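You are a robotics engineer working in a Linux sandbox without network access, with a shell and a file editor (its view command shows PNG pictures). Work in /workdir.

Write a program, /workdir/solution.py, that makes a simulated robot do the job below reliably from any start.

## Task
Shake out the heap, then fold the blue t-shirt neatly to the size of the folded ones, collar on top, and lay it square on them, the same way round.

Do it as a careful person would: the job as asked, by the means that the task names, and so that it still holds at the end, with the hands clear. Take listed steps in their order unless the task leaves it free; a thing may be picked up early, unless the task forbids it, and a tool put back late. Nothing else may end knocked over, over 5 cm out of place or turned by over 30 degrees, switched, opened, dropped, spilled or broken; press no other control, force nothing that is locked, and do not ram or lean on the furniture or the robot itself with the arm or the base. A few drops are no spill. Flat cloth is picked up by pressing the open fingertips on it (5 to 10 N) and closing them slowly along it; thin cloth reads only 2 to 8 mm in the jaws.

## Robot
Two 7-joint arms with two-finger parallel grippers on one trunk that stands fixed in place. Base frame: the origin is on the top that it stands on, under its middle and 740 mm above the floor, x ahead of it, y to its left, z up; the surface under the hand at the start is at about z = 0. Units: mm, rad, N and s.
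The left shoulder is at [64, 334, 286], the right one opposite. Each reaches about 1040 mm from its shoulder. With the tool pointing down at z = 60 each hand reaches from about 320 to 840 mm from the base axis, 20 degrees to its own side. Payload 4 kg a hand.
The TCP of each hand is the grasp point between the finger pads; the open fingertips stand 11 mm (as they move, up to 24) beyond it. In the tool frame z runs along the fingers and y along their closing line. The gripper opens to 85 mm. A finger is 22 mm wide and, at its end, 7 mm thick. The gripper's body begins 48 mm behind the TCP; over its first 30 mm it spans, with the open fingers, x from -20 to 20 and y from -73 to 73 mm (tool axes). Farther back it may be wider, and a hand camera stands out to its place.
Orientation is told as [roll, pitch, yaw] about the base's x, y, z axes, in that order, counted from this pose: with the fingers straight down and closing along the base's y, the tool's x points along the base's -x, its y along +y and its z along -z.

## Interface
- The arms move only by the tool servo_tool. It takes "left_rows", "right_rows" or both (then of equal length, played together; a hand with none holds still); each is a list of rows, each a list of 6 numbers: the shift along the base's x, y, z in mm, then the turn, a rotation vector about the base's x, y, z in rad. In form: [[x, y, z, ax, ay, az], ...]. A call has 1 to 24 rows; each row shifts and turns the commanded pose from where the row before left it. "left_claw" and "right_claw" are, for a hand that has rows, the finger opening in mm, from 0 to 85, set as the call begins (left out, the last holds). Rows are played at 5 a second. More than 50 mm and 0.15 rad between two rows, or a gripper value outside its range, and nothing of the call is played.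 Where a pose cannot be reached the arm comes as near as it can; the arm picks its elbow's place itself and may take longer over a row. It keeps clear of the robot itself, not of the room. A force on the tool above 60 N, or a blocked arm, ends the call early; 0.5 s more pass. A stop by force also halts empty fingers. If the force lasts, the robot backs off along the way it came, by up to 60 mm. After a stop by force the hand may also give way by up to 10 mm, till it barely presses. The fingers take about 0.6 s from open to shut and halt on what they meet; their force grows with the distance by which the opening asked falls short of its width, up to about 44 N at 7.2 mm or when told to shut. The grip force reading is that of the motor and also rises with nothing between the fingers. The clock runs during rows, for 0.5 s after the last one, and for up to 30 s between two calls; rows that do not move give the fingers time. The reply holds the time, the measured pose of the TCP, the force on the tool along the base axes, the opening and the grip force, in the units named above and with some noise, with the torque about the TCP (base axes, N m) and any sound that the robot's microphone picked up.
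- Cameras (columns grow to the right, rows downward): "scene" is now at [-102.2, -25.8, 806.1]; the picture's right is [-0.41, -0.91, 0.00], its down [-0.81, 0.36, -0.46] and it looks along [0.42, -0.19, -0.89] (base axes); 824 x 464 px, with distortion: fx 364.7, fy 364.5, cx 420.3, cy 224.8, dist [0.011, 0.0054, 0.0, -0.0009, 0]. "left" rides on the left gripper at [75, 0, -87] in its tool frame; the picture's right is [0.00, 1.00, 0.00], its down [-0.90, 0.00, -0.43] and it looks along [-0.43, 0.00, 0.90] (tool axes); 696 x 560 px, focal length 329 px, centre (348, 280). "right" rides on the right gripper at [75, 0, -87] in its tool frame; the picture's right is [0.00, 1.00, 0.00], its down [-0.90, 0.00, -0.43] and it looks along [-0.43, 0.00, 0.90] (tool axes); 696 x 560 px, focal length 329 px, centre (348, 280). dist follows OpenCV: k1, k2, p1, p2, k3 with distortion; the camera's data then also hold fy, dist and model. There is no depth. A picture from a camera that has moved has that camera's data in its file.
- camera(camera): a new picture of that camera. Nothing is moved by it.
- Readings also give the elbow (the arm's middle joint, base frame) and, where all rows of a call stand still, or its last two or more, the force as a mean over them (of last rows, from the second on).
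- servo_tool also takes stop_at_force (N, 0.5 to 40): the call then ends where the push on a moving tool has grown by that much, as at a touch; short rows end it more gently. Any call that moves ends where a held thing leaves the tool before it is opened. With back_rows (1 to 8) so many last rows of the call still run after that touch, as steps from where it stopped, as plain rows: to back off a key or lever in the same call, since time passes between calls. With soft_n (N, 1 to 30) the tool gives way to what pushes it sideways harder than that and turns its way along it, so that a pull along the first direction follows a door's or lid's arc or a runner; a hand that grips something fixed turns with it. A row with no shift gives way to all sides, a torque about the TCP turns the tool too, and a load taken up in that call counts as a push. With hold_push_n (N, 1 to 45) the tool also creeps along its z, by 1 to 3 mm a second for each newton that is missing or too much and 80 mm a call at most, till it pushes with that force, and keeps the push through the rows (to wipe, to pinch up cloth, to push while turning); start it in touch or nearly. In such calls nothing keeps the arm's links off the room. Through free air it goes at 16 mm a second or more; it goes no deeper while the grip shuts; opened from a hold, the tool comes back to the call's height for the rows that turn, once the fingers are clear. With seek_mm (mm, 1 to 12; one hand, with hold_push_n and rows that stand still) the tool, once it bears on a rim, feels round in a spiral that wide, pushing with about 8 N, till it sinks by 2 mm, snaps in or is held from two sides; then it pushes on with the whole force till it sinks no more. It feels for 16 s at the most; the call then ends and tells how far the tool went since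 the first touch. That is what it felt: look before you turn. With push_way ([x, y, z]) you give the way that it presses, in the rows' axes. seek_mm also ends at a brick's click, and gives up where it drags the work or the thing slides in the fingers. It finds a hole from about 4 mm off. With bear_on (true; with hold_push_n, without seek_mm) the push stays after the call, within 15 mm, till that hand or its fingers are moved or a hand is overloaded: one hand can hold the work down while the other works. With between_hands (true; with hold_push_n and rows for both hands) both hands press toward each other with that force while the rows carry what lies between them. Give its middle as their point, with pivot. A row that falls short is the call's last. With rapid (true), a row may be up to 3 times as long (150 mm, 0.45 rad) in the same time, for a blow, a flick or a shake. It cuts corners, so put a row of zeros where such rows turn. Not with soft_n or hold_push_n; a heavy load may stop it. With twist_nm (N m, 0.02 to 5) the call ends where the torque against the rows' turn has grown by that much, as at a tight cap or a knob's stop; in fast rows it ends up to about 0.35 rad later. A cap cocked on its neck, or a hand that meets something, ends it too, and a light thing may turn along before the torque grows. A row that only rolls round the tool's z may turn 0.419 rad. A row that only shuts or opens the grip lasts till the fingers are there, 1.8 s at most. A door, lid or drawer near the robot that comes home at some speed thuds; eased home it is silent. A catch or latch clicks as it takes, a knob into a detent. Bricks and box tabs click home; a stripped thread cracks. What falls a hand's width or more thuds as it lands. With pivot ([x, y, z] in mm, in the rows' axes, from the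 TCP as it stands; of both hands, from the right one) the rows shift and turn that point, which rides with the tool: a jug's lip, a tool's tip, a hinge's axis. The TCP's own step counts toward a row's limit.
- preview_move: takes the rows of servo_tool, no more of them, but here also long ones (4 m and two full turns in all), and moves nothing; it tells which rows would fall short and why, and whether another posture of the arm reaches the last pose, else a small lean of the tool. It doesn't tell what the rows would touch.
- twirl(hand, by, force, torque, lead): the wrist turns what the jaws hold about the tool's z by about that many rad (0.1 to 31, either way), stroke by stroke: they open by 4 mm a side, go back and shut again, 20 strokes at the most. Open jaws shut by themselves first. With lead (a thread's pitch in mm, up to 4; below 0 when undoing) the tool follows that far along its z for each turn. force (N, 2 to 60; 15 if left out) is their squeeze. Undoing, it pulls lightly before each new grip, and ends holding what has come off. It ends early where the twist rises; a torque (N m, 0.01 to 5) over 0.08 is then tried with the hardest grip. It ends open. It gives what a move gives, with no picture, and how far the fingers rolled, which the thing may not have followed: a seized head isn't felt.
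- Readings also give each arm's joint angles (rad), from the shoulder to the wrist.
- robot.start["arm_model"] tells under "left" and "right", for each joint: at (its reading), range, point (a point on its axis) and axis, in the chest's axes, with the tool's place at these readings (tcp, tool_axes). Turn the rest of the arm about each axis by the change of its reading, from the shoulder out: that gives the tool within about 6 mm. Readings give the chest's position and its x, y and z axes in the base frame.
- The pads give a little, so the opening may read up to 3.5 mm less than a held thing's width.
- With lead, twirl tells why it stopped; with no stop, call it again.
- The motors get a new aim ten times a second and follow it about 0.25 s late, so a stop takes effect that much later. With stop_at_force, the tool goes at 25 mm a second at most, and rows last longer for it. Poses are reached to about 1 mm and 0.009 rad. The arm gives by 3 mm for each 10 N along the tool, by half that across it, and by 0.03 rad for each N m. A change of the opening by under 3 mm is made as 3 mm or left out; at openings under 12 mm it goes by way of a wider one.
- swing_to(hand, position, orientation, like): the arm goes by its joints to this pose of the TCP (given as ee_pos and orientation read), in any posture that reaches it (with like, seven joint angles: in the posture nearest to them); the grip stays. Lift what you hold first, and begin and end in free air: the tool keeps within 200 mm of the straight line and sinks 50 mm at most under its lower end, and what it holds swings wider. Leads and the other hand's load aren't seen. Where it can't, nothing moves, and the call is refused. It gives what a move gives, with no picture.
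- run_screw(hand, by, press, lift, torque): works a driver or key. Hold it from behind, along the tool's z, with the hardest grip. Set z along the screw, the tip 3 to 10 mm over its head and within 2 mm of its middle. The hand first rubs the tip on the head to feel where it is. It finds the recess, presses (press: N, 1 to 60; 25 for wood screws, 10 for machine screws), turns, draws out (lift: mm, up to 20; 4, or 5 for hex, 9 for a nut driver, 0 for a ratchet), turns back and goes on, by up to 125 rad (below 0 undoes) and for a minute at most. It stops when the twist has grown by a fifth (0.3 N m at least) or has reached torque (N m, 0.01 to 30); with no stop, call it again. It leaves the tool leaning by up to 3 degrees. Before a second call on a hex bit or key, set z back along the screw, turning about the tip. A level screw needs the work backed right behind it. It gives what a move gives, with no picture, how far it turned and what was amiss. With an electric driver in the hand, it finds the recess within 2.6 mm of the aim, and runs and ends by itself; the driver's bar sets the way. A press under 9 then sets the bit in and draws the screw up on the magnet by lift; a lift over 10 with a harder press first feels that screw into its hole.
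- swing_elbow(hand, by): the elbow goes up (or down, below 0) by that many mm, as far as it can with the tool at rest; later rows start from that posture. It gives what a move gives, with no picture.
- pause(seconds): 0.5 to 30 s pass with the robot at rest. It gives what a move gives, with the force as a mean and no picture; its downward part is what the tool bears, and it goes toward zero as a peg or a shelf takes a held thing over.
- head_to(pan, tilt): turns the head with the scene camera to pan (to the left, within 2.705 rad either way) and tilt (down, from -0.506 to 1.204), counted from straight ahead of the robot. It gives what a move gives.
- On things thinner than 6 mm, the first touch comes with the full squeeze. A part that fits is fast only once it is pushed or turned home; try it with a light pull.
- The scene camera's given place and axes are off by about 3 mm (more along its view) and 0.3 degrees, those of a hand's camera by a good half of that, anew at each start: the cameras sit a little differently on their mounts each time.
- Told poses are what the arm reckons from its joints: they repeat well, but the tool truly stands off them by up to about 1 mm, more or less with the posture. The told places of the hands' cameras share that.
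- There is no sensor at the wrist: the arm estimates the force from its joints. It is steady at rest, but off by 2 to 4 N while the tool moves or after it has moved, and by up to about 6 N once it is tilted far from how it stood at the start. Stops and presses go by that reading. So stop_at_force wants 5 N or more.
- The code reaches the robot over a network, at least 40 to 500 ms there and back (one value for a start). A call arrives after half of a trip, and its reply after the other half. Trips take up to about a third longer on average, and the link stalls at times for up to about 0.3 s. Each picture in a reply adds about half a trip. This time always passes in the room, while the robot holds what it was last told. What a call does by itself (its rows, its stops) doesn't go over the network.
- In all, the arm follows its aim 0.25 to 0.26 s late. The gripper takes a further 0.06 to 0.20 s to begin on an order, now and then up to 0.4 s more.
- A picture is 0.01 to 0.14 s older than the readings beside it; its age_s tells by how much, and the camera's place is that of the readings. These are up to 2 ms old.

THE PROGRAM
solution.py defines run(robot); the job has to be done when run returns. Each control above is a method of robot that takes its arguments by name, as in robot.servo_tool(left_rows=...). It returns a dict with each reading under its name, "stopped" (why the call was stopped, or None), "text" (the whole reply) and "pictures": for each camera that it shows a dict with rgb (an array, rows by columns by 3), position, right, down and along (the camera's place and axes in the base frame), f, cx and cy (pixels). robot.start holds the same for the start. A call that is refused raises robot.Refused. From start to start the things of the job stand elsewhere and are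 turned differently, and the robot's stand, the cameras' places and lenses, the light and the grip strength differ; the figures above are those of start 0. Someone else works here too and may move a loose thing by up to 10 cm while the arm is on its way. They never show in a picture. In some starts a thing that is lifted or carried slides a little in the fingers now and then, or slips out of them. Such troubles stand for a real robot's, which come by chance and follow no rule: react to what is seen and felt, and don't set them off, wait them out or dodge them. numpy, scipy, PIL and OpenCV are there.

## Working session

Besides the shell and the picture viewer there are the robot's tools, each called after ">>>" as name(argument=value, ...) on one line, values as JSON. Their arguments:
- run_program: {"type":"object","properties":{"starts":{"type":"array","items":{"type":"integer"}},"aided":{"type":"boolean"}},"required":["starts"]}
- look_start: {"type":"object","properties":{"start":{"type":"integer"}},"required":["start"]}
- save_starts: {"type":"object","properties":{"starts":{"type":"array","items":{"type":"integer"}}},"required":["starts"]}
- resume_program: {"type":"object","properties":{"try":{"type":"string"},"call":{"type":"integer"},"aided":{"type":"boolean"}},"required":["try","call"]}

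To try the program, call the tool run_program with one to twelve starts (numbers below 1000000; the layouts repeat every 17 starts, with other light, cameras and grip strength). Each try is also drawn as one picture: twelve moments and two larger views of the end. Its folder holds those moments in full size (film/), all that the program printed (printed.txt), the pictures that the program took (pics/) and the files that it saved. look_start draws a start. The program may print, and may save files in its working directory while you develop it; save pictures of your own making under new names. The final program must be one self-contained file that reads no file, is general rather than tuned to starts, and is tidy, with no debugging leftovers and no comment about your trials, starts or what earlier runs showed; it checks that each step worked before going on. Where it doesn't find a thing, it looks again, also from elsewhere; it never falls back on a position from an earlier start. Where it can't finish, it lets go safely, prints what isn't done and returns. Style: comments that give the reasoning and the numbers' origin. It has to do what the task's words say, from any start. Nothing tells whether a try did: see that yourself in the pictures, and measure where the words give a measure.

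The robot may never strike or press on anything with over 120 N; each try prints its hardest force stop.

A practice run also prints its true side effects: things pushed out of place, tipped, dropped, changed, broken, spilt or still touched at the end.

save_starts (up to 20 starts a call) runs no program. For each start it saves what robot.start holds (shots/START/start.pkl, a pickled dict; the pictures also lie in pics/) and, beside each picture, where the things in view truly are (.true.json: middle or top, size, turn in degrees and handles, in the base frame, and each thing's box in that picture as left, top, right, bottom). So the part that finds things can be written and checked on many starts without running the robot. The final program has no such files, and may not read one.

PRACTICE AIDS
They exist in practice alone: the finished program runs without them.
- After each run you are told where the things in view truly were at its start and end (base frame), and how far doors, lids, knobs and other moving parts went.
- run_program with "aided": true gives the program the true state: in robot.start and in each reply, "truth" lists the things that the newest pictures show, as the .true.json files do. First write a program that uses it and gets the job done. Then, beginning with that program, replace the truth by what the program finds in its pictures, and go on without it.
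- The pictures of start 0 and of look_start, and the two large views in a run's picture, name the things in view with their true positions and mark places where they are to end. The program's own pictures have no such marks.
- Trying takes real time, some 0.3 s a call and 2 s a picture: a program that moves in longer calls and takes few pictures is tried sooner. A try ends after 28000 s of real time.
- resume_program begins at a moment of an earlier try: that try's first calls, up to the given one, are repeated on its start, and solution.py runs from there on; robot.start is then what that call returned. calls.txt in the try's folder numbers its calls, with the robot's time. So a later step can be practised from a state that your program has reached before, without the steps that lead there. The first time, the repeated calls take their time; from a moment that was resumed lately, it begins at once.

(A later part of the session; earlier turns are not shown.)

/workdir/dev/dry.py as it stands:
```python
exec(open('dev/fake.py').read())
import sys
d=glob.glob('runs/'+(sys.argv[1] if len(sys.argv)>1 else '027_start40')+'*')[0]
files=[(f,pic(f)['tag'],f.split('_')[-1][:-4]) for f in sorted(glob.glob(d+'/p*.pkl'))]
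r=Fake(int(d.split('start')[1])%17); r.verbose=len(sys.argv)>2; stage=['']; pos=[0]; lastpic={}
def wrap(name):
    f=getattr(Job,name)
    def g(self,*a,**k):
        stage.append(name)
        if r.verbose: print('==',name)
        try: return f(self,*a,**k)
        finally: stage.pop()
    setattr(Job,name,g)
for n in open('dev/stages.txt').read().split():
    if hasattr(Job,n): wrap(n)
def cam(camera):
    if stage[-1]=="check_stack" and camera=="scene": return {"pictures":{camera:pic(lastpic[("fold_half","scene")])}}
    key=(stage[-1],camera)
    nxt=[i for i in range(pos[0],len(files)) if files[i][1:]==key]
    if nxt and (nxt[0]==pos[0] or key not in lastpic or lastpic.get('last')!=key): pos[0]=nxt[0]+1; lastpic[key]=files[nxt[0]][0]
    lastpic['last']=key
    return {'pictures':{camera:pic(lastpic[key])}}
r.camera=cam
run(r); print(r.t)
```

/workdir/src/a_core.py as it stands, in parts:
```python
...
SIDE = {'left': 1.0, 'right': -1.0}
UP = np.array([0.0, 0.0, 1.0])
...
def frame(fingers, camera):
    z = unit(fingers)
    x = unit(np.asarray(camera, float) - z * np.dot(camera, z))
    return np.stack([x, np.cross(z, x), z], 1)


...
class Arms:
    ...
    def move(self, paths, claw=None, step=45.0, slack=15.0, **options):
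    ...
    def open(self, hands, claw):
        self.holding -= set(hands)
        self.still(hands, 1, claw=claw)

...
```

```bash
cd /workdir && cat src/a_core.py
```

```text
import cv2
import numpy as np
from scipy import ndimage, optimize
from scipy.spatial.transform import Rotation

HANDS = ('left', 'right')
OTHER = {'left': 'right', 'right': 'left'}
SIDE = {'left': 1.0, 'right': -1.0}
UP = np.array([0.0, 0.0, 1.0])
LEVEL_TOOL = np.diag([-1.0, 1.0, -1.0])
ELBOW_UP = [-0.5, 0.5, -0.5, 1.5, -0.3, 1.3, 1.6]
EMPTY = 0.6
TIP = 24.0
HAND_CAMERA = np.array([75.0, 0.0, -87.0 - TIP])


class Trouble(Exception):
    """A step did not work; the shirt has to be put down and looked at again."""


def unit(v):
    v = np.asarray(v, float)
    return v / np.linalg.norm(v)


def at(xy, z):
    return np.array([xy[0], xy[1], z], float)


def frame(fingers, camera):
    z = unit(fingers)
    x = unit(np.asarray(camera, float) - z * np.dot(camera, z))
    return np.stack([x, np.cross(z, x), z], 1)


def heading(angle):
    return np.array([np.cos(angle), np.sin(angle)])


def bearing(way):
    return np.degrees(np.arctan2(way[1], way[0]))


def downward(azimuth, tilt=0.0):
    """Fingers down, camera on the side of azimuth, wrist leaning away from that side (degrees)."""
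    side = at(heading(np.radians(azimuth)), 0)
    return frame(np.sin(np.radians(tilt)) * side - np.cos(np.radians(tilt)) * UP, side)


def inward(hand, tilt, ahead=0.0):
    """Camera toward the other arm; the wrist leans outward by tilt and away from the robot by ahead (degrees)."""
    lean = np.tan(np.radians([ahead, SIDE[hand] * tilt]))
    return frame(-at(lean, 1), [0, -SIDE[hand], 0])


def between(a, b):
    return np.r_[b[0] - a[0], Rotation.from_matrix(b[1] @ a[1].T).as_rotvec()]


def tcp(pose):
    return pose[0] - TIP * pose[1][:, 2], pose[1]


def subdivide(paths, step, turn=0.13):
    """Cuts the hands' paths into equally many rows. A pose without an orientation keeps the one before."""
    lines = {hand: path[:1] for hand, path in paths.items()}
    for poses in list(zip(*paths.values()))[1:]:
        legs = {}
        for hand, (p, r) in zip(paths, poses):
            legs[hand] = between(lines[hand][-1], (np.asarray(p, float), lines[hand][-1][1] if r is None else r))
        count = max(max(np.linalg.norm(d[:3]) / step, np.linalg.norm(d[3:]) / turn) for d in legs.values())
        count = max(1, int(np.ceil(count)))
        for hand, leg in legs.items():
            p, r = lines[hand][-1]
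            lines[hand] += [(p + k * leg[:3], Rotation.from_rotvec(k * leg[3:]).as_matrix() @ r)
                            for k in np.arange(1, count + 1) / count]
    return lines


def lean_table():
    angle, around = np.meshgrid(np.radians(np.arange(0, 80, 1.5)), np.radians(np.arange(0, 360, 15)), indexing='ij')
    return Rotation.from_rotvec((angle[..., None] * np.dstack([np.cos(around), np.sin(around), 0 * around])).reshape(-1, 3))


LEANS = lean_table().as_matrix()


class Arms:
    def __init__(self, robot):
        self.robot = robot
        self.last = robot.start
        self.aim = {h: self.pose(h) for h in HANDS}
        self.holding = set()
        model = robot.start['arm_model']
        self.shoulder = {h: np.add(model[h]['point'][1], robot.start['chest position']) for h in HANDS}
        chain = model['left']['point'][1::2] + [model['left']['tcp']]
        self.links = np.linalg.norm(np.diff(chain, axis=0), axis=1) + [0, 0, TIP]

    def pose(self, hand):
        turn = Rotation.from_euler('xyz', self.last[hand + '_orientation']).as_matrix() @ LEVEL_TOOL
        return self.last[hand + '_ee_pos'] + TIP * turn[:, 2], turn

    def place(self, hand):
        return self.pose(hand)[0]

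    def has_cloth(self, hand):
        return self.last[hand + '_opening'] > EMPTY

    def check_hold(self):
        empty = {hand for hand in self.holding if not self.has_cloth(hand)}
        self.holding -= empty
        if empty:
            raise Trouble(f'the cloth left the {" and the ".join(empty)} hand')

    def reachable(self, hand, place, turns):
        """The first of these orientations in which the arm gets to the place with its elbow up."""
        upper, fore, tool = self.links
        fingers = turns[:, :, 2]
        line = place - tool * fingers - self.shoulder[hand]
        reach = np.linalg.norm(line, axis=1, keepdims=True)
        along = line / reach
        up = UP - along * along[:, 2:]
        up /= np.linalg.norm(up, axis=1, keepdims=True)
        part = (reach ** 2 + upper ** 2 - fore ** 2) / (2 * reach)
        forearm = (line - part * along - np.sqrt(np.maximum(upper ** 2 - part ** 2, 0)) * up) / fore
        fits = (reach[:, 0] > 295) & (reach[:, 0] < 705) & ((forearm * fingers).sum(1) > np.cos(1.88))
        if not fits.any():
            raise Trouble(f'{place.round()} is out of the {hand} arm\'s reach')
        return turns[np.argmax(fits)]

    def commanded(self, hand):
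        (p, r), (q, s) = self.pose(hand), self.aim[hand]
        near = np.linalg.norm(p - q) < 5 and Rotation.from_matrix(r @ s.T).magnitude() < 0.03
        return (q, s) if near else (p, r)

    def move(self, paths, claw=None, step=45.0, slack=15.0, **options):
        poses = subdivide({h: [self.commanded(h)] + path for h, path in paths.items()}, step)
        poses = {h: line[:1] + [(p, self.reachable(h, p, r @ LEANS)) for p, r in line[1:]] for h, line in poses.items()}
        poses = subdivide(poses, step + 1, 0.148)
        if claw is not None:
            options.update({hand + '_claw': claw for hand in paths})
        for first in range(0, len(next(iter(poses.values()))) - 1, 24):
            parts = {h: line[first:first + 25] for h, line in poses.items()}
            rows = {h + '_rows': [between(tcp(a), tcp(b)).tolist() for a, b in zip(part, part[1:])]
                    for h, part in parts.items()}
            self.last = self.robot.servo_tool(**rows, **options)
            self.aim.update({h: part[-1] for h, part in parts.items()})
            if self.last['stopped']:
                raise Trouble(f'a move was stopped: {self.last["stopped"]}')
            self.check_hold()
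            for hand in paths:
                if np.linalg.norm(self.place(hand) - self.aim[hand][0]) > slack:
                    raise Trouble(f'the {hand} hand fell short of {self.aim[hand][0].round()}')

    def go(self, hand, place, turn=None, **options):
        self.move({hand: [(place, turn)]}, **options)

    def still(self, hands, count, claw=None, **options):
        options.update({hand + '_rows': [[0.0] * 6] * count for hand in hands})
        if claw is not None:
            options.update({hand + '_claw': claw for hand in hands})
        self.last = self.robot.servo_tool(**options)

    def close(self, hand):
        self.still([hand], 1, claw=0)
        if self.has_cloth(hand):
            self.holding.add(hand)
        return hand in self.holding

    def open(self, hands, claw):
        self.holding -= set(hands)
        self.still(hands, 1, claw=claw)

    def upright(self, hand, spot, azimuth, lean):
        """How to stand over a spot with both fingertips level and the camera about at azimuth (degrees)."""
        options = sorted(((yaw, tilt) for yaw in range(-90, 91, 15) for tilt in range(-45, 46, 3)),
                         key=lambda o: abs(o[0]) + abs(o[1] - lean))
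        turns = np.array([downward(azimuth + yaw, tilt) for yaw, tilt in options])
        return self.reachable(hand, at(spot, 3), turns)

    def pinch(self, spots, middle, lean=9, stack=0):
        """Takes flat cloth at hand: (place, azimuth of the camera). After a miss it tries nearer to middle."""
        spots = dict(spots)
        for claw, push in ((32, 6), (40, 8), (48, 10)):
            turns = {h: self.upright(h, p, azimuth, lean) for h, (p, azimuth) in spots.items()}
            low = {h: stack + 3 + 11 * abs(turn[2, 0]) for h, turn in turns.items()}
            self.move({h: [(at(p, low[h] + z), turns[h]) for z in (80, 32, 14, 0)] for h, (p, _) in spots.items()}, claw=claw)
            self.still(spots, 3, hold_push_n=push, push_way=[0, 0, -1])
            self.still(spots, 3, claw=0, hold_push_n=push, push_way=[0, 0, -1])
            self.holding |= {h for h in spots if self.last[h + '_opening'] > 1.5}
            spots = {h: (p + 7 * unit(middle - p), azimuth) for h, (p, azimuth) in spots.items() if h not in self.holding}
            if not spots:
                return
            self.open(spots, claw)
            self.move({h: [(self.place(h) + 60 * UP, None)] for h in spots})
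        raise Trouble('the cloth could not be pinched')

    def shake(self, mm):
        rows = [[0, 0, k * mm, 0, 0, 0] for k in (-1, 0, 1, 0, -1, 0, 1, 0)]
        self.last = self.robot.servo_tool(rapid=True, **{hand + '_rows': rows for hand in self.holding})
        self.check_hold()

    def let_go(self, hands, claw=28):
        self.open(hands, claw)
        self.move({h: [(self.place(h) - 30 * self.pose(h)[1][:, 2], None), (self.place(h) + 130 * UP, None)]
                   for h in hands})

    def swing(self, hand, place, turn):
        turn = self.reachable(hand, place, turn @ LEANS)
        angles = Rotation.from_matrix(turn @ LEVEL_TOOL).as_euler('xyz')
        try:
            self.last = self.robot.swing_to(hand=hand, position=tcp((place, turn))[0].tolist(),
                                            orientation=angles.tolist(), like=ELBOW_UP)
            self.aim[hand] = (np.asarray(place, float), turn)
        except self.robot.Refused:
            self.go(hand, place, turn)


def disc(radius):
    return cv2.getStructuringElement(cv2.MORPH_ELLIPSE, (2 * radius + 1, 2 * radius + 1))


def opened(mask, radius):
    return cv2.morphologyEx(mask.astype(np.uint8), cv2.MORPH_OPEN, disc(radius)) > 0


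def closed(mask, radius):
    return cv2.morphologyEx(mask.astype(np.uint8), cv2.MORPH_CLOSE, disc(radius)) > 0


def blobs(mask, least):
    labels, count = ndimage.label(mask)
    sizes = np.bincount(labels.ravel())[1:]
    return [labels == k + 1 for k in np.argsort(-sizes) if sizes[k] >= least]


def largest(mask, name):
    found = blobs(mask, 1000)
    if not found:
        raise Trouble(f'{name} is not seen')
    return found[0]


SHIRT_STEP = np.array([0.18, 0.355])
CELL = 2.0
CORNER = np.array([-60.0, -640.0])
PLAN = CORNER + CELL * np.moveaxis(np.mgrid[0:400, 0:720], 0, -1)
X, Y = PLAN[..., 0], PLAN[..., 1]


def lookup(plan, points, outside=0.0):
    cells = np.moveaxis((np.asarray(points) - CORNER) / CELL, -1, 0)
    return ndimage.map_coordinates(plan.astype(np.float32), cells, order=1, cval=outside)


def grown(mask, mm):
    return ndimage.distance_transform_edt(~mask) * CELL <= mm


class View:
    def __init__(self, picture, table_hue=None, shift=(0, 0)):
        self.picture = picture
        self.origin = picture['position'] + at(shift, 0)
        self.axes = np.array([picture['right'], picture['down'], picture['along']], float)
        light = np.log(cv2.GaussianBlur(picture['rgb'].astype(np.float32), (0, 0), 1.0) + 4)
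        self.light = light.mean(2)
        self.clipped = light > np.log(250)
        self.hue = np.stack([light[..., 1] - light[..., 0], light[..., 2] - light[..., 1]], -1)
        if table_hue is not None:
            self.shade(table_hue)

    def shade(self, table_hue):
        green, blue = np.moveaxis(self.hue - table_hue.astype(np.float32), -1, 0)
        self.blue = np.minimum(green + blue - SHIRT_STEP.sum() / 2, np.minimum(green + 0.04, blue - 0.1) * 2)
        glare = self.hue.sum(2) - max(table_hue.sum(), 0) - 0.15
        self.blue = np.where(self.clipped[..., 1] | self.clipped[..., 2], glare, self.blue)
        self.table = (np.abs(green) < 0.11) & (np.abs(blue) < 0.12)

    def pixels(self, points):
        p = self.picture
        x, y, depth = np.moveaxis((points - self.origin) @ self.axes.T, -1, 0)
        x, y = x / np.maximum(depth, 1.0), y / np.maximum(depth, 1.0)
        if p.get('dist') is not None:
            k1, k2, p1, p2, k3 = p['dist']
            r = np.minimum(x * x + y * y, 4.0)
            x, y = x * k + 2 * p1 * x * y + p2 * (r + 2 * x * x), y * k + p1 * (r + 2 * y * y) + 2 * p2 * x * y
        u = np.where(depth > 1, p['cx'] + p['f'] * x, -1e4)
        return u, p['cy'] + p.get('fy', p['f']) * y, depth

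    def sample(self, image, points, outside):
        u, v, _ = self.pixels(points)
        return ndimage.map_coordinates(image.astype(np.float32), [v, u], order=1, cval=outside)

    def plan(self, image, z=0.0, outside=0.0):
        return self.sample(image, np.dstack([PLAN, np.full(X.shape, z)]), outside)

    def table_top(self):
        return largest(opened(self.plan(self.table) > 0.5, 3), 'the table')

    def cloth(self):
        return ndimage.binary_fill_holes(closed(opened(self.blue > 0, 1), 2))

    def hanging(self):
        """The cloth that comes into the picture from above."""
        cloth = self.cloth()
        top = np.zeros_like(cloth)
        top[:3] = cloth[:3]
        return ndimage.binary_propagation(top, mask=cloth)

    def off(self, mask, points):
        gap = self.sample(ndimage.distance_transform_edt(~mask), points, 1e3)
        return gap * self.pixels(points)[2] / self.picture['f']

    def printed(self):
        """The print: whatever is ringed by the shirt's blue and is lighter than it."""
        cloth = self.cloth()
        if not cloth.any():
            return cloth
        return cloth & (self.blue < -0.05) & ((self.light > np.median(self.light[cloth]) + 0.15) | self.clipped[..., 0])


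class Eyes:
    def __init__(self, robot):
        self.robot = robot
        self.table_hue = {}
        self.shift = {}
        self.head = None

    def look(self, camera):
        picture = self.robot.camera(camera=camera)['pictures'][camera]
        return View(picture, self.table_hue.get(camera), self.shift.get(camera, (0, 0)))

    def scene(self, pan, tilt):
        if self.head != (pan, tilt):
            self.robot.head_to(pan=pan, tilt=tilt)
            self.head = (pan, tilt)
        return self.look('scene')

    def calibrate(self, camera, view, table):
        u, v, _ = view.pixels(np.c_[PLAN[table], np.zeros(table.sum())])
        rows, columns = view.light.shape
        free = rows if camera == 'scene' else 0.55 * rows
        seen = (u >= 0) & (u < columns) & (v >= 0) & (v < free)
        pixels = v[seen].astype(int), u[seen].astype(int)
        hues, sound = view.hue[pixels], ~view.clipped[pixels].any(1)
        hues = hues[sound] if sound.mean() > 0.5 else hues[hues[:, 0] > -hues[:, 1] - 0.2]
        hue = np.median(hues, 0)
        for _ in range(3):
            hue = np.median(hues[np.abs(hues - hue).max(1) < 0.12], 0)
        self.table_hue[camera] = hue
        view.shade(hue)
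```

```bash
cd /workdir && cat src/b_shape.py
```

```text
# Half of the flat shirt's outline: across from the middle, and down from the collar's corners.
OUTLINE = np.array([[0, 15], [30, 12], [57, 0], [155, 49], [215, 88], [272, 134], [209, 225], [168, 205],
                    [163, 478], [0, 478]], float)
LENGTH = OUTLINE[-1, 1]
SLEEVE_GRIP = np.array([208.0, 98.0])
HOLD = 12.0


def box_of(mask):
    (x, y), (a, b), angle = cv2.minAreaRect(PLAN[mask].astype(np.float32))
    return np.array([x, y]), np.array([a, b]), np.radians(angle)


def area(mask):
    return mask.sum() * CELL ** 2


def filled(mask):
    return area(mask) / box_of(mask)[1].prod()


def depth_in(mask):
    """Signed distance from the mask's edge in mm, above zero inside."""
    inside, outside = ndimage.distance_transform_edt(mask), ndimage.distance_transform_edt(~mask)
    return CELL * np.where(mask, inside - 0.5, 0.5 - outside)


def corner(mask, region, way, inset):
    """A point of the mask in the region, inset from its edge, as far as it gets in the direction way."""
    points = PLAN[(depth_in(mask) >= inset) & region]
    if not len(points):
        raise Trouble('no cloth where a corner should be')
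    reach = points @ unit(way)
    return points[reach > reach.max() - 2].mean(0)


class Axes:
    """A shirt's own frame on the table: u across it, v from the collar to the hem."""

    def __init__(self, origin, angle):
        self.origin, self.angle = np.asarray(origin, float), angle
        self.u, self.v = heading(angle), heading(angle - np.pi / 2)

    def out(self, points):
        return self.origin + np.asarray(points, float) @ np.array([self.u, self.v])

    def into(self, points):
        return (np.asarray(points, float) - self.origin) @ np.array([self.u, self.v]).T


def along_line(corners, step=6.0):
    parts = [np.linspace(a, b, max(2, int(np.linalg.norm(b - a) / step)), endpoint=False)
             for a, b in zip(corners[:-1], corners[1:])]
    return np.concatenate(parts)


SLEEVE_EDGE = along_line(np.concatenate([[[90, 16]], OUTLINE[3:6], [[235, 188]]]), 4.0)
COLLAR_EDGE = along_line(np.concatenate([[[-140, 42]], OUTLINE[2:0:-1] * [-1, 1], OUTLINE[:3], [[95, 19]]]))
NEAR_CORNER = OUTLINE[8] * [-1, 1]
NEAR_EDGE = along_line(np.array([[-167, 250], NEAR_CORNER, [60, LENGTH]]))


def fit_edge(mask, points, angles, anchor, region):
    """Lays points of the outline along the mask's edge. Gives their frame and how far each one misses it."""
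    depth = depth_in(mask)
    inner = points + 12 * (np.array([0, 150]) - points) / np.linalg.norm([0, 150] - points, axis=1, keepdims=True)
    places = PLAN[::2, ::2][((np.abs(depth) < 5) & region)[::2, ::2]]
    if not len(places):
        raise Trouble('the shirt has no edge where it was laid')
    found = []
    for angle in np.radians(angles):
        turned = Axes([0, 0], angle)
        origins = places - turned.out(anchor)
        miss = np.minimum(np.abs(lookup(depth, origins[:, None] + turned.out(points), -99)), 15).mean(1)
        miss += 15 * (lookup(depth, origins[:, None] + turned.out(inner), -99) < 0).mean(1)
        found.append((miss.min(), *origins[miss.argmin()], 100 * angle))
    rough = np.array(min(found)[1:])

    def placed(shift):
        return Axes((rough + shift)[:2], (rough + shift)[2] / 100)

    def misses(shift):
        return lookup(depth, placed(shift).out(points), -99)
    shift = optimize.least_squares(misses, np.ones(3), loss='cauchy', f_scale=3, diff_step=0.1).x
    return placed(shift), misses(shift)


def free_sleeve(shirt):
    """The sleeve that hangs nearest to the robot: how well it fits, its side of u and the shirt's frame."""
    fits = []
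    for side in (1, -1):
        axes, misses = fit_edge(shirt, SLEEVE_EDGE * [side, 1], 90 + side * np.arange(15, 72, 4),
                                OUTLINE[5] * [side, 1], X < X[shirt].min() + 50)
        fits.append((np.minimum(np.abs(misses), 15).mean(), side, axes))
    return min(fits)




def table_corner(top):
    """Where the table's far edge (x) meets its right one (y)."""
    far, right = np.where(top, X, -1e3).max(0), np.where(top, Y, 1e3).min(1)
    rough = np.percentile(far[top.any(0)], 70), np.percentile(right[top.any(1)], 30)
    return np.array([np.median(far[np.abs(Y[0] - rough[1] - 115) < 85]),
                     np.median(right[np.abs(X[:, 0] - rough[0] + 90) < 60])])


def profile(mask, axes):
    """A folded shirt's two ends along v, and its two sides along u in rows 20 mm apart."""
    u, v = axes.into(PLAN[mask]).T
    rows = np.arange(v.min() + 30, v.max() - 12, 20)
    if len(rows) < 6:
        raise Trouble('the folded shirt is not seen whole')
    sides = np.array([(row.min(), row.max()) for row in (u[np.abs(v - k) < 3] for k in rows)])
    print('outline v', v.min().round(), v.max().round(), '\n   near', sides[:, 0].round(), '\n   far ', sides[:, 1].round())  # dbg
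    return (v.min(), v.max()), rows, sides


def centred(mask, axes):
    """The frame on a folded shirt's middle line, from the collar on; its length and its widths."""
    (start, end), rows, sides = profile(mask, axes)
    slope, offset = np.polyfit(rows[1:], sides[1:].mean(1), 1)
    return Axes(axes.out([offset + slope * start, start]), axes.angle + np.arctan(slope)), end - start, np.ptp(sides, axis=1)


def end_corners(mask, axes, inset):
    """Spots (u, v) in the two corners at the end that lies away from the collar."""
    u, v = axes.into(PLAN[mask]).T
    band = u[np.abs(v - v.max() + 45) < 8]
    inset = min(inset, (np.ptp(band) - 108) / 2)
    if inset < 0:
        raise Trouble('the end is too narrow for both hands')
    spots = {}
    for hand, across in (('left', band.min() + inset), ('right', band.max() - inset)):
        edge = min(v[np.abs(u - across - k) < 3].max() for k in (-inset / 2 * SIDE[hand], 10 * SIDE[hand]))
        spots[hand] = np.array([across, edge - HOLD])
    print('corners', spots)  # dbg
    return spots
```

```bash
cd /workdir && head -c 29000 src/c_job.py
```

```text
AT_TABLE = (-0.2, 1.05)
AT_HANGING = (-0.15, 0.7)
PARK = {'left': np.array([470.0, 330.0, 330.0]), 'right': np.array([470.0, -480.0, 330.0])}
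HEM_GRIP = 148.0
RISE = 49.0
TAPER = {'left': 15, 'right': 44}
PATIENCE = 300  # dbg


class Job:
    def __init__(self, robot):
        self.robot = robot
        self.arms = Arms(robot)
        self.eyes = Eyes(robot)

    # Looking

    def park(self, hands=HANDS):
        for hand in hands:
            self.arms.swing(hand, PARK[hand], inward(hand, 20))

    def look_down(self, spot):
        turn = inward('left', 10)
        self.arms.go('left', at(spot, 440) - turn @ HAND_CAMERA, turn)
        return self.eyes.look('left')

    def survey(self):
        eyes = self.eyes
        self.park()
        view = eyes.scene(*AT_TABLE)
        eyes.calibrate('scene', view, (X > 50) & (X < 480) & (Y > -350))
        top = view.table_top()
        for hand in HANDS:
            near = eyes.look(hand)
            eyes.calibrate(hand, near, opened(top, 8))
        rough, fine = table_corner(top), table_corner(near.table_top())
        eyes.shift['scene'] = fine - rough if np.abs(fine - rough).max() < 20 else np.zeros(2)
        view.origin += at(eyes.shift['scene'], 0)
        self.far, self.right = rough + eyes.shift['scene']
        things = blobs(self.cloth_plan(view, 4), 2500)
        if len(things) < 2:
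            raise Trouble('the heap and the pile are not both seen')
        heap, self.pile = sorted(things[:2], key=filled)
        print('table', self.far, self.right, eyes.shift, 'fill', [(round(filled(t), 2), *box_of(t)[:2]) for t in things])  # dbg
        self.measure_pile(heap)

    def measure_pile(self, beside):
        middle, near = box_of(self.pile)[0], grown(self.pile, 30) & ~grown(beside, 6)
        views = [self.look_down(middle + [ahead, 0]) for ahead in (90, -10)]
        inner = PLAN[depth_in(self.pile) > 35]

        def likeness(z):
            return np.corrcoef([v.sample(v.hue[..., 1], np.c_[inner, np.full(len(inner), z)], 0) for v in views])[0, 1]
        self.height = max(np.arange(10.0, 120), key=likeness)
        top = largest(opened(self.cloth_plan(views[1], self.height - 4) & near, 4), 'the pile')
        middle, sizes, angle = box_of(top)
        printed = (views[1].plan(views[1].printed(), self.height) > 0.5) & top
        if area(printed) < 1500:
            raise Trouble('the print on the pile is not seen')
        k = max(range(4), key=lambda k: (PLAN[printed].mean(0) - middle) @ heading(angle + k * np.pi / 2))
        self.length, self.width = sizes[k % 2] + 8, sizes[1 - k % 2] + 4
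        down = heading(angle + k * np.pi / 2)
        self.goal = Axes(middle - down * self.length / 2, np.radians(bearing(down) + 90))
        self.print_at = self.goal.into(PLAN[printed].mean(0))
        print('pile', middle, bearing(down), self.width, self.length, self.height, likeness(self.height), self.print_at, area(printed))  # dbg

    def cloth_plan(self, view, z):
        blue = opened(view.plan(view.blue, z, -1) > 0, 2)
        return ndimage.binary_fill_holes(closed(blue, 2)) & (Y > self.right - 80) & (X < self.far + 180)

    def shirt_plan(self, view, z):
        return largest(opened(self.cloth_plan(view, z) & ~grown(self.pile, 8), 3), 'the shirt')

    def look_at_table(self, z=4.0):
        """The scene camera's view and the shirt in it. Follows the pile if someone has moved it."""
        view = self.eyes.scene(*AT_TABLE)
        middle, sizes, _ = box_of(self.pile)
        for thing in blobs(self.cloth_plan(view, 4), 8000):
            place, size, _ = box_of(thing)
            if 15 < np.linalg.norm(place - middle) < 130 and np.abs(np.sort(size) - np.sort(sizes)).max() < 15 and filled(thing) > 0.8:
                self.pile = thing
                print('pile moved', place)  # dbg
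        return view, self.shirt_plan(view, z)

    # Shaking out

    def pick_up(self):
        """Takes the shirt where it lies thickest and says with which hand."""
        arms = self.arms
        try:
            shirt = self.look_at_table(30)[1] & ~grown(self.pile, 35) & (X < self.far - 20) & (Y > self.right + 20)
        except Trouble:
            shirt = np.zeros_like(self.pile)
        depth = depth_in(shirt)
        on_table = shirt.any() and depth.max() > 12
        spot = PLAN[blobs(depth > 0.8 * depth.max(), 1)[0]].mean(0) if on_table else box_of(self.pile)[0]
        floor = 0 if on_table else self.height + 10
        hand = 'right' if spot[1] < 0 else 'left'
        turn = arms.reachable(hand, at(spot, floor + 15), inward(hand, 0, 20) @ LEANS)
        arms.go(hand, at(spot, 250) + [120, 0, 0], turn, claw=50)
        for z in (60, 35, 12) if on_table and area(shirt) < 80000 else ():
            arms.go(hand, at(spot, z), turn, claw=50)
            if arms.close(hand):
                break
            arms.open([hand], 50)
        else:
            arms.pinch({hand: (spot, -90 * SIDE[hand])}, spot + [20, 0], stack=floor)
        arms.go(hand, at(spot, floor + 250) + [60, 0, 0])
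        return hand

    def hang_pose(self, hand, ahead=0.45):
        return np.array([min(400.0, self.far - 120), -40.0, 855.0]), frame([ahead, -0.87 * SIDE[hand], -0.2], UP)

    def hang_from(self, holder):
        arms, free = self.arms, OTHER[holder]
        if free in arms.holding:
            arms.open([free], 85)
            place, turn = arms.pose(free)
            arms.go(free, place - 70 * turn[:, 2])
        top, turn = self.hang_pose(holder)
        waiting = at(top, 420) + [100, SIDE[free] * 290, 0], frame([0.2, -SIDE[free], 0], UP)
        arms.move({holder: [(top, turn)], free: [waiting]})
        if arms.last[free + '_joint angles'][0] > 0.5:
            arms.swing(free, *waiting)

    def lowest_tip(self, views, top):
        points = np.moveaxis(np.mgrid[-170:171:4, -170:171:4, -620:-150:3], 0, -1).reshape(-1, 3) + top
        for view, cloth, margin in views:
            points = points[view.off(cloth, points) < margin]
        if len(points) < 50:
            raise Trouble('the hanging shirt is not seen')
        low = np.sort(points[:, 2])[5]
        lowest = points[points[:, 2] <= low + 3.5]
        seed = lowest[np.argmin(np.linalg.norm(lowest - lowest.mean(0), axis=1))]
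        tip = points[(points[:, 2] < low + 10) & (np.linalg.norm(points[:, :2] - seed[:2], axis=1) < 35)]
        print('tip', tip.mean(0).round(), low, 'spread', np.ptp(tip, axis=0), len(tip))  # dbg
        return at(tip.mean(0), low + 2)

    def take_lowest(self, holder, depth):
        arms, eyes, free = self.arms, self.eyes, OTHER[holder]
        top, turn = arms.place(holder), frame([-0.3, -SIDE[free], 0.05], UP)
        way, views = turn[:, 2], []

        def look_from(place):
            arms.go(free, place - 62 * UP, turn, claw=85)
            view = eyes.look(free)
            views.insert(0, (view, view.hanging(), 1.5))
        view = eyes.scene(*AT_HANGING)
        sheet = np.moveaxis(np.mgrid[0:1, -100:101:5, -620:-150:4], 0, -1).reshape(-1, 3) + top
        seen = sheet[view.off(view.hanging(), sheet) < 1]
        if len(seen) < 20:
            raise Trouble('the hanging shirt is not seen')
        for ahead in (135, -5):
            look_from(at(top, np.sort(seen[:, 2])[3] + 20) + [ahead, 190 * SIDE[free], 0])
        view = eyes.scene(*AT_HANGING)
        views.append((view, view.cloth(), 8))
        look_from(self.lowest_tip(views, top) - 105 * at(way, 0))
        grasp = self.lowest_tip(views, top) + depth * UP + (TIP + 3) * way
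        arms.move({free: [(grasp - 90 * way, turn), (grasp, turn)]}, step=30)
        if not arms.close(free):
            arms.open([free], 85)
            arms.go(free, grasp - 150 * way)
            return None
        return top[2] - grasp[2]

    def hand_over(self, old, length):
        new = OTHER[old]
        span = max(0.7 * length, 200) - 40
        level = at(self.hang_pose(new)[0], 620) + [0, SIDE[new] * 0.3 * span, 0]
        aside = level + [0, SIDE[old] * span, -40]
        self.arms.move({new: [(level, frame([0.2, -SIDE[new], -0.2], UP))],
                        old: [(aside, frame([0.4, -SIDE[old], -0.5], UP))]})
        self.hang_from(new)

    def shake_out(self, holder):
        """Hand over hand to the lowest tip, until two opposite tips are held. Gives their distance."""
        self.hang_from(holder)
        grips = misses = 0
        while misses < 4:
            self.arms.shake(90)
            length = self.take_lowest(holder, 10 + 6 * min(misses, 2))
            print('length', length)  # dbg
            if length is None:
                misses += 1
                self.arms.go(holder, *self.hang_pose(holder, (0.45, 1.4, 0.0)[misses % 3]))
            elif (grips >= 1 and length > 440) or (grips >= 2 and length > 400) or grips >= 4:
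                return length
            else:
                self.hand_over(holder, length)
                holder, grips, misses = OTHER[holder], grips + 1, 0
        raise Trouble('the hanging shirt could not be gripped')

    def lay_diagonal(self, span):
        arms = self.arms
        middle = np.clip(Y[self.pile].min() - 275, self.right + 195, self.right + 265)

        def both(x, z, tilt, ahead=0):
            return {h: [([x, middle + SIDE[h] * span / 2, max(z, 60 * SIDE[h])], inward(h, tilt, ahead))] for h in HANDS}
        arms.move(both(420, 485, 55))
        arms.shake(70)
        end = self.far - 85
        start = max(end - 330, 200)
        legs = both(start, 365, 45, 15), both(start + 50, 250, 40), both(end, 20, 35)
        arms.move({h: sum((leg[h] for leg in legs), []) for h in HANDS})
        arms.let_go(['left'], 50)
        self.park(['left'])

    def take_sleeve(self):
        """The left hand pinches the laid shirt's free sleeve. Says whether the right one holds the hem."""
        arms, shirt = self.arms, self.look_at_table()[1]
        miss, side, axes = free_sleeve(shirt)
        found = miss < 2.6 and 25 < side * (np.degrees(axes.angle) - 90) < 70
        print('diagonal', miss, side, axes.origin, np.degrees(axes.angle), area(shirt))  # dbg
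        if found:
            spot = axes.out(SLEEVE_GRIP * [side, 1])
            azimuth = min(70, bearing(axes.out(OUTLINE[4] * [side, 1]) - axes.out(OUTLINE[3] * [side, 1])))
        else:
            spot, azimuth = corner(shirt, (Y > self.right + 100) & (X > 135), [-1, 0], HOLD), -90
        if azimuth > 0:
            arms.go('left', at(spot, 250) + [150, 100, 0], downward(10))
        arms.pinch({'left': (spot, azimuth)}, PLAN[shirt].mean(0), lean=9 if azimuth < 0 else -9)
        arms.go('left', at(spot, 130))
        if azimuth > 0:
            arms.go('left', at(spot, 300) + [150, 0, 0], downward(0))
        return found and side < 0 and area(shirt) > 68000

    # Laying flat

    def drape(self):
        """How far the held edge sags under the line between the hands, and the lower hem corner under the armpit."""
        view, (left, right) = self.eyes.scene(*AT_HANGING), map(self.arms.place, HANDS)
        cloth, plumb = view.cloth(), np.outer(np.arange(480), -UP)
        sag = np.median([np.argmax(view.sample(cloth, left + k * (right - left) + plumb, 0) > 0.5) for k in (0.5, 0.6, 0.7)])
        sheet = view.sample(cloth, right + np.outer(np.arange(-60, 231, 10), [0, 1, 0])[:, None] + plumb, 0) > 0.5
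        lowest = (largest(sheet, 'the hanging shirt') * np.arange(480)).max(1)
        return sag, lowest[:13].max() - lowest[16:].min()

    def hold_side(self, span, rise, lift_at=400):
        """Holds the shirt up by sleeve and hem, spreads the hands till it is taut and shakes it. Gives the span."""
        arms = self.arms

        def spread():
            return {'left': [([400, span - 335, 500 + rise], inward('left', 40))], 'right': [([400, -335, 500], inward('right', 40))]}
        arms.move({h: [([lift_at, arms.place(h)[1], path[0][0][2] - 170], inward(h, 30))] + path for h, path in spread().items()})
        for tries in range(4):
            arms.shake(60)
            sag, droop = self.drape()
            print('sag', sag, span, 'droop', droop, 'rise', rise)  # dbg
            wider = min(5 + 8 * sag ** 2 / (3 * span), 22) if sag >= 15 and tries < 2 else 0
            lower = min(droop / 5, 25, rise + 10) if droop > (50 if tries else 65) and tries < 3 else 0
            if not wider and not lower:
                break
            span, rise = span + wider, rise - lower
            arms.move(spread())
        return span, rise

    def lay_side(self, span, rise, brush=False):
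        collar = min(Y[self.pile].min() - 10, self.right + LENGTH + 45)
        foot = np.clip(self.far - 360, 165, 200)
        stations = [(150, -28), (160, 30), (300, 45), (300, -28)] * brush
        stations += [(90, -28), (105, 10), (foot, 40), (foot + 155, 190)]
        nearest, ahead = {'left': 90, 'right': 195}, {'left': 0.04, 'right': 0.075}
        places = {}
        for h in HANDS:
            drop = HEM_GRIP + rise * (h == 'left') + OUTLINE[:, 0].max()
            places[h] = np.array([(max(x, nearest[h]), collar - SLEEVE_GRIP[1], drop - down)
                                  for x, down in stations + [(foot + drop - 46, drop - 16)]])
        offset = ((places['left'] - places['right']) ** 2).sum(1)
        places['right'][:, 1] -= np.sqrt(span ** 2 + rise ** 2 - offset)
        self.arms.move({h: [(p, inward(h, 15 + p[2] / 20, ahead[h] * p[2] - 10)) for p in places[h]] for h in HANDS})
        return self.laid(Axes([foot + 230, collar - 15], 0))

    def laid(self, guess):
        """Finds the laid shirt's frame, how far its edges are off a flat shirt's, and whether the print shows."""
        view, shirt = self.look_at_table()
        depth, hem = depth_in(shirt), guess.out(NEAR_CORNER)
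        near = np.linalg.norm(PLAN - hem, axis=2) < 110 + max(0, -lookup(depth, [hem])[0])
        axes, _ = fit_edge(shirt, np.r_[COLLAR_EDGE, NEAR_EDGE], np.arange(-16, 17, 4), NEAR_CORNER, near)
        misses = [np.percentile(np.abs(lookup(depth, axes.out(edge), -99)), 85) for edge in (NEAR_EDGE, COLLAR_EDGE)]
        misses.append(max(0, axes.into(PLAN[shirt])[:, 0].min() + 250))
        printed = area((view.plan(view.printed()) > 0.5) & shirt)
        print('laid', axes.origin, round(np.degrees(axes.angle), 1), 'print', printed, 'near/collar/sleeve', np.round(misses), 'grips', [axes.into(self.arms.place(h)[:2]) for h in HANDS])  # dbg
        return axes, misses, printed > 1500

    def pull_straight(self, axes, rise):
        """Drags the laid shirt till it is taut across and square to the table."""
        arms = self.arms
        ends = axes.out([[0, 0], [0, LENGTH]])[:, 0]
        goal = Axes([max(self.far - 20 - self.width / 2, ends.max()), axes.origin[1]], 0)
        spots = {h: axes.into(arms.place(h)[:2]) for h in HANDS}
        spots = {h: goal.out([max(u, HEM_GRIP + rise * (h == 'left') - 10), v]) for h, (u, v) in spots.items()}
        over = max(0, max(x for x, _ in spots.values()) - self.far - 110)
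        arms.move({h: [(at(spots[h] - [over, 0], 16), None)] for h in HANDS})
        return self.laid(goal)

    def take_near_side(self, axes, at_tip):
        """Pinches the near sleeve, at its tip or on its top edge, and the near hem corner."""
        shirt = self.look_at_table()[1] & (Y > self.right + 2)
        v = axes.into(PLAN)[..., 1]
        sleeve = (v < 230) & (X > 135)
        spots = {'left': corner(shirt, sleeve, -axes.u - 0.3 * axes.v, 14),
                 'right': corner(shirt, v > 300, -axes.u + axes.v, HOLD)}
        if not at_tip:
            from_tip = np.linalg.norm(PLAN - corner(shirt, v < 230, -axes.u, 3), axis=2)
            spots['left'] = corner(shirt, sleeve & (np.abs(from_tip - 44) < 3), -axes.v, 11)
        self.arms.pinch({h: (spots[h], bearing(SIDE[h] * axes.v)) for h in HANDS}, axes.out([0, 300]), 9 if at_tip else 21)
        print('near', {h: axes.into(self.arms.place(h)[:2]) for h in HANDS})  # dbg

    def turn_over(self, axes):
        """Lets go of the far side and takes the near one."""
        arms = self.arms
        arms.move({h: [(arms.place(h) + [-25, 0, 55], None), ([self.far - 65, arms.place(h)[1], 55], None)] for h in HANDS})
        arms.let_go(HANDS, 50)
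        self.take_near_side(axes, False)

    def lay_flat(self):
        """Lays the shirt and turns it over until it lies flat on its front. Gives its frame, or None."""
        span, rise, lift_at = 350.0, RISE, 400
        for turns in range(6):
            for brush in (False, True):
                span, rise = self.hold_side(span, rise, 400 if brush else lift_at)
                axes, (side, collar, sleeve), front = self.lay_side(span, rise, brush)
                usable = turns and not front and max(side, collar) < 20 and abs(np.degrees(axes.angle)) < 8
                if not usable or sleeve < 45:
                    break
            if side > 45 or collar > 100:
                break
            if usable:
                axes, (side, collar, sleeve), _ = self.pull_straight(axes, rise)
                if max(side, collar) < 11 + turns and sleeve < 45:
                    return axes
            if self.arms.last['time_s'] > PATIENCE: break  # dbg
            self.turn_over(axes)
            span, rise, lift_at = 372.0, RISE, 200
        self.hold_side(span, rise)
        return None

    def open_out(self):
        holder = self.pick_up()
        for _ in range(5):
            self.lay_diagonal(max(self.shake_out(holder) - 22, 220))
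            axes = self.lay_flat() if self.take_sleeve() else None
            if axes:
                return axes
            holder = 'left'
            if self.arms.last['time_s'] > PATIENCE - 60: break  # dbg
        raise Trouble('the shirt would not lie flat')

    # Folding

    def fold_side(self, axes, side):
        """Carries the held sleeve and hem corner over the crease on that side of u."""
        arms, paths = self.arms, {}
        for h in HANDS:
            start = flat = axes.into(arms.place(h)[:2])
            if h == 'left':
                root = OUTLINE[2] * [side, 1]
                flat = root + np.linalg.norm(start - root) * heading(np.radians(35)) * [side, 1] + [0, 22]
            flap = side * (flat[0] + 11) - (self.width / 2 - TAPER[h])
            land = flat - [side * (2 * flap - 10), 0]
            lean = -np.degrees(np.arcsin(arms.pose(h)[1][1, 2])) * SIDE[h]
            print('fold', side, h, start, land)  # dbg
            paths[h] = [(at(axes.out(start + k * (land - start)), 14 + lift * flap),
                         inward(h, lean, (0 if side > 0 else 28) * k))
                        for k, lift in ((0.2, 0.45), (0.5, 0.7), (0.8, 0.45), (1.0, 0.0))]
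        arms.move(paths, step=30)
        arms.let_go(HANDS)

    def fold_half(self, axes):
        arms = self.arms
        self.park()
        self.look_down(axes.out([0, 200])); self.park(['left'])  # dbg
        shirt = self.look_at_table(10)[1]
        axes, length, widths = centred(shirt, axes)
        if abs(length - LENGTH) > 30 or not -45 < widths.max() - self.width < 20 or widths.min() < 0.5 * self.width:
            raise Trouble(f'the sides did not fold straight ({length:.0f} by {widths.min():.0f} to {widths.max():.0f} mm)')
        spots = end_corners(shirt & (Y > self.right + 2), axes, 20)
        arms.pinch({h: (axes.out(spots[h]), bearing(SIDE[h] * axes.v)) for h in HANDS}, axes.out([0, LENGTH / 2]), 15, 3)
        fold = self.length + 9
        arc = [(0.08, 0.25), (0.25, 0.6), (0.5, 0.85), (0.8, 0.5), (1.0, 0.0)]
        arms.move({h: [(at(axes.out([u, v + k * (2 * (fold - v) + 25)]), 22 + lift * (v - fold)), arms.pose(h)[1]) for k, lift in arc]
                   for h, (u, v) in spots.items()})
        arms.let_go(HANDS)
        return axes

    # Stacking

    def take_folded(self, axes):
        self.park()
        self.look_at_table()
        shirt = self.shirt_plan(self.look_down(axes.out([0, self.length / 2])), 12)
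        _, length, widths = centred(shirt, axes)
        if not -35 < length - self.length < 20 or not -45 < widths.max() - self.width < 20:
            raise Trouble(f'the folded shirt is not the size of the others ({length:.0f} by {widths.max():.0f} mm)')
        self.measure_pile(shirt)
        self.look_down(axes.out([0, self.length / 2]))
        spots = end_corners(shirt, axes, 28)
        self.arms.pinch({h: (axes.out(spots[h]), bearing(SIDE[h] * axes.u)) for h in HANDS}, axes.out([0, self.length / 2]), 27, 5)

    def stack(self, axes):
        arms, goal = self.arms, self.goal
        across = (arms.place('right') - arms.place('left')) * [0.5, 0.5, 0]
        turns = {h: arms.pose(h)[1] for h in HANDS}
        hang = self.height + self.length - 15
        first, last = max(-18, (175 - goal.origin[0]) / goal.v[0]), self.length - HOLD - 5
        turned = np.radians(bearing(-goal.u) - bearing(across))
        lifted = (arms.place('left') + across)[:2] - 60 * axes.v
        stations = [(lifted, 110, 0, 0), (lifted, hang + 30, 0, 0)]
        stations += [(lifted + k * (goal.out([0, 370 - goal.origin[0]]) - lifted), hang + 40, k, 15 * k) for k in (0.25, 0.5, 0.75, 1)]
        stations += [(goal.out([0, first]), hang + 15, 1, 30), (goal.out([0, last]), self.height + 15, 1, 30)]
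        paths = {h: [] for h in HANDS}
        for middle, z, k, lean in stations:
            spin = Rotation.from_rotvec(at(goal.u, 0) * np.radians(lean)) * Rotation.from_rotvec(UP * k * turned)
            for h in HANDS:
                paths[h].append((at(middle, z) - SIDE[h] * spin.apply(across) * [1, 1, 0], spin.as_matrix() @ turns[h]))
        arms.move({h: path[:-1] for h, path in paths.items()})
        arms.move({h: path[-1:] for h, path in paths.items()}, step=25)
        arms.let_go(HANDS)
        self.park()

    def check_stack(self):
        goal = self.goal
        view = self.look_down(goal.out([0, self.length / 2]))
        top = largest(self.cloth_plan(view, self.height + 12) & grown(self.pile, 120), 'the pile')
        u, v = goal.into(PLAN[top]).T
        over = np.array([-u.min() - self.width / 2, u.max() - self.width / 2, -v.min(), v.max() - self.length])
        printed = (view.plan(view.printed(), self.height + 32) > 0.5) & top
        off = goal.into(PLAN[printed].mean(0)) - self.print_at if area(printed) > 1500 else np.full(2, np.inf)
        print('check over', over, 'print off', off, area(printed))  # dbg
        self.park(['left'])
        self.eyes.scene(0.45, 1.1)  # dbg
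        if over.max() > 22 or np.abs(off).max() > 65:
            raise Trouble('the shirt does not lie square on the pile')

    def fold_and_stack(self):
        axes = self.open_out()
        self.fold_side(axes, 1)
        self.take_near_side(axes, True)
        self.fold_side(axes, -1)
        axes = self.fold_half(axes)
        self.take_folded(axes)
        self.stack(axes)
        self.check_stack()

    def put_down(self):
        """Lowers whatever is held onto the clear middle of the table, lets go and parks."""
        arms = self.arms
        for _ in range(3):
            try:
                arms.still(HANDS, 2)
                arms.holding = {h for h in arms.holding if arms.has_cloth(h)}
                if arms.holding:
                    arms.move({h: [(at(arms.place(h), max(arms.place(h)[2], 280)), None)] for h in HANDS}, slack=80)
                    apart = {h: 110 if len(arms.holding) == 2 else 0 if h in arms.holding else 330 for h in HANDS}
                    arms.move({h: [([self.far - 190, -150 + SIDE[h] * apart[h], z if h in arms.holding else 330], inward(h, 30))
                                   for z in (max(arms.place(h)[2], 330), 80)] for h in HANDS}, slack=400)
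                break
            except (Trouble, self.robot.Refused) as trouble:
                print(f'While putting the shirt down: {trouble}.')
        arms.open(HANDS, 50)
        for hand in HANDS:
            try:
                arms.go(hand, arms.place(hand) + max(0, 250 - arms.place(hand)[2]) * UP, slack=80)
            except (Trouble, self.robot.Refused) as trouble:
                print(f'While lifting the {hand} hand: {trouble}.')
        self.park()


def run(robot):
    job = Job(robot)
    job.survey()
    for _ in range(5):
        try:
            job.fold_and_stack()
            print('The shirt lies folded on the pile.')
            return
        except (Trouble, robot.Refused) as trouble:
            print(f'Starting again: {trouble}.')
            job.put_down()
        if job.arms.last['time_s'] > 200: break  # dbg
    print('Not done: the shirt is not folded on the pile.')
```

```bash
cd /workdir && python3 - <<'E'
import re
s=open('src/c_job.py').read()
s=s.replace("""frame([0.2, -SIDE[free], 0], UP)
        arms.move({holder""","""frame([0.2, -SIDE[free], -0.05], UP)
        arms.move({holder""")
open('src/c_job.py','w').write(s)
E
grep -n "waiting =" src/c_job.py; python3 dev/dry.py 029_start70 | tail -5; python3 dev/build.py; cp -r src dev/src_v8; cat dev/sum.sh dev/res.sh
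```

```text
121:        waiting = at(top, 420) + [100, SIDE[free] * 290, 0], frame([0.2, -SIDE[free], -0.05], UP)
   l 24 [383. 383. 324.] fingers [-24. -43. -87.] q [ 0.3  0.5  1.1  1.6 -0.5  1.9  2.4] sw -28 gap 98 LIMIT [] e 0.00
   r 24 [367. 219. 323.] fingers [-22.  48. -85.] q [ 0.6  0.6 -0.5  1.1 -0.2  1.2  0.6] sw -19 gap 98 LIMIT [] e 0.00
check over [ 0.2 -2.2  2.2 12.8] print off [-1.4 -8.1] 7848.0
The shirt lies folded on the pile.
197.2
built
#!/bin/bash
for d in $(ls -d runs/$1* | sort -t t -k3 -n); do echo "--- $d"; awk '/^#[0-9]+ [a-z_]+ t [0-9]/{t=$4} /^(length|sag|diagonal|laid|check|Starting|While|Not done|The shirt|pile moved|Traceback|[A-Za-z]*Error)/{ if ($1=="length") printf "L%d ",$2; else if ($1=="sag") printf "s%d@%d,d%d@%d ",$2,$3,$5,$7; else print "[" t "] " $0}' $d/log.txt | sed 's/array//g; s/np.float[0-9]*//g; s/near\/collar\/sleeve//; s/\.[0-9]\{3,\}//g; s/  */ /g' | cut -c1-200; done
#!/bin/bash
# res.sh run... : flat lay, strip, package and result of runs
k=0
for r in "$@"; do
d=$(ls -d runs/$r*); k=$((k+1))
python3 - $d $k <<'P'
import sys,glob,pickle,os,subprocess,cv2,numpy as np
d,k=sys.argv[1:]
def tagged(cam,tag): return [f for f in sorted(glob.glob(d+f'/p*_{cam}.pkl')) if pickle.load(open(f,'rb'))['tag']==tag]
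ims=[]
def top(f,box,z):
    subprocess.run(['python3','dev/top.py','/tmp/t.png','1','1.1',f],env=dict(os.environ,BOX=box,Z=str(z),GAIN='1.5')); ims.append(cv2.imread('/tmp/t.png'))
s=tagged('scene','pull_straight'); 
if s: top(s[-1],'180,580,-440,120',3)
s=tagged('left','fold_half')
if s: top(s[-1],'200,600,-440,120',10)
s=tagged('left','take_folded')
if s: top(s[-1],'200,600,-220,140',14)
s=tagged('left','check_stack')
if s:
    c=[a for a in pickle.load(open(s[-1],'rb'))['alltruth'] or [] if a['name'].startswith('folded')]
    c=c[0]['centre'] if c else pickle.load(open(s[-1],'rb'))['position']
    top(s[-1],'%d,%d,%d,%d'%(c[0]-200,c[0]+200,c[1]-180,c[1]+180),52)
h=min(i.shape[0] for i in ims); cv2.imwrite(f'/tmp/row{k}.png',np.hstack([i[:h] for i in ims]))
P
done
python3 - $k <<'P'
import sys,cv2,numpy as np
ims=[cv2.imread(f'/tmp/row{i+1}.png') for i in range(int(sys.argv[1]))]; w=max(i.shape[1] for i in ims)
cv2.imwrite('/tmp/a.png',np.vstack([np.pad(i,((0,0),(0,w-i.shape[1]),(0,0))) for i in ims]))
P
```

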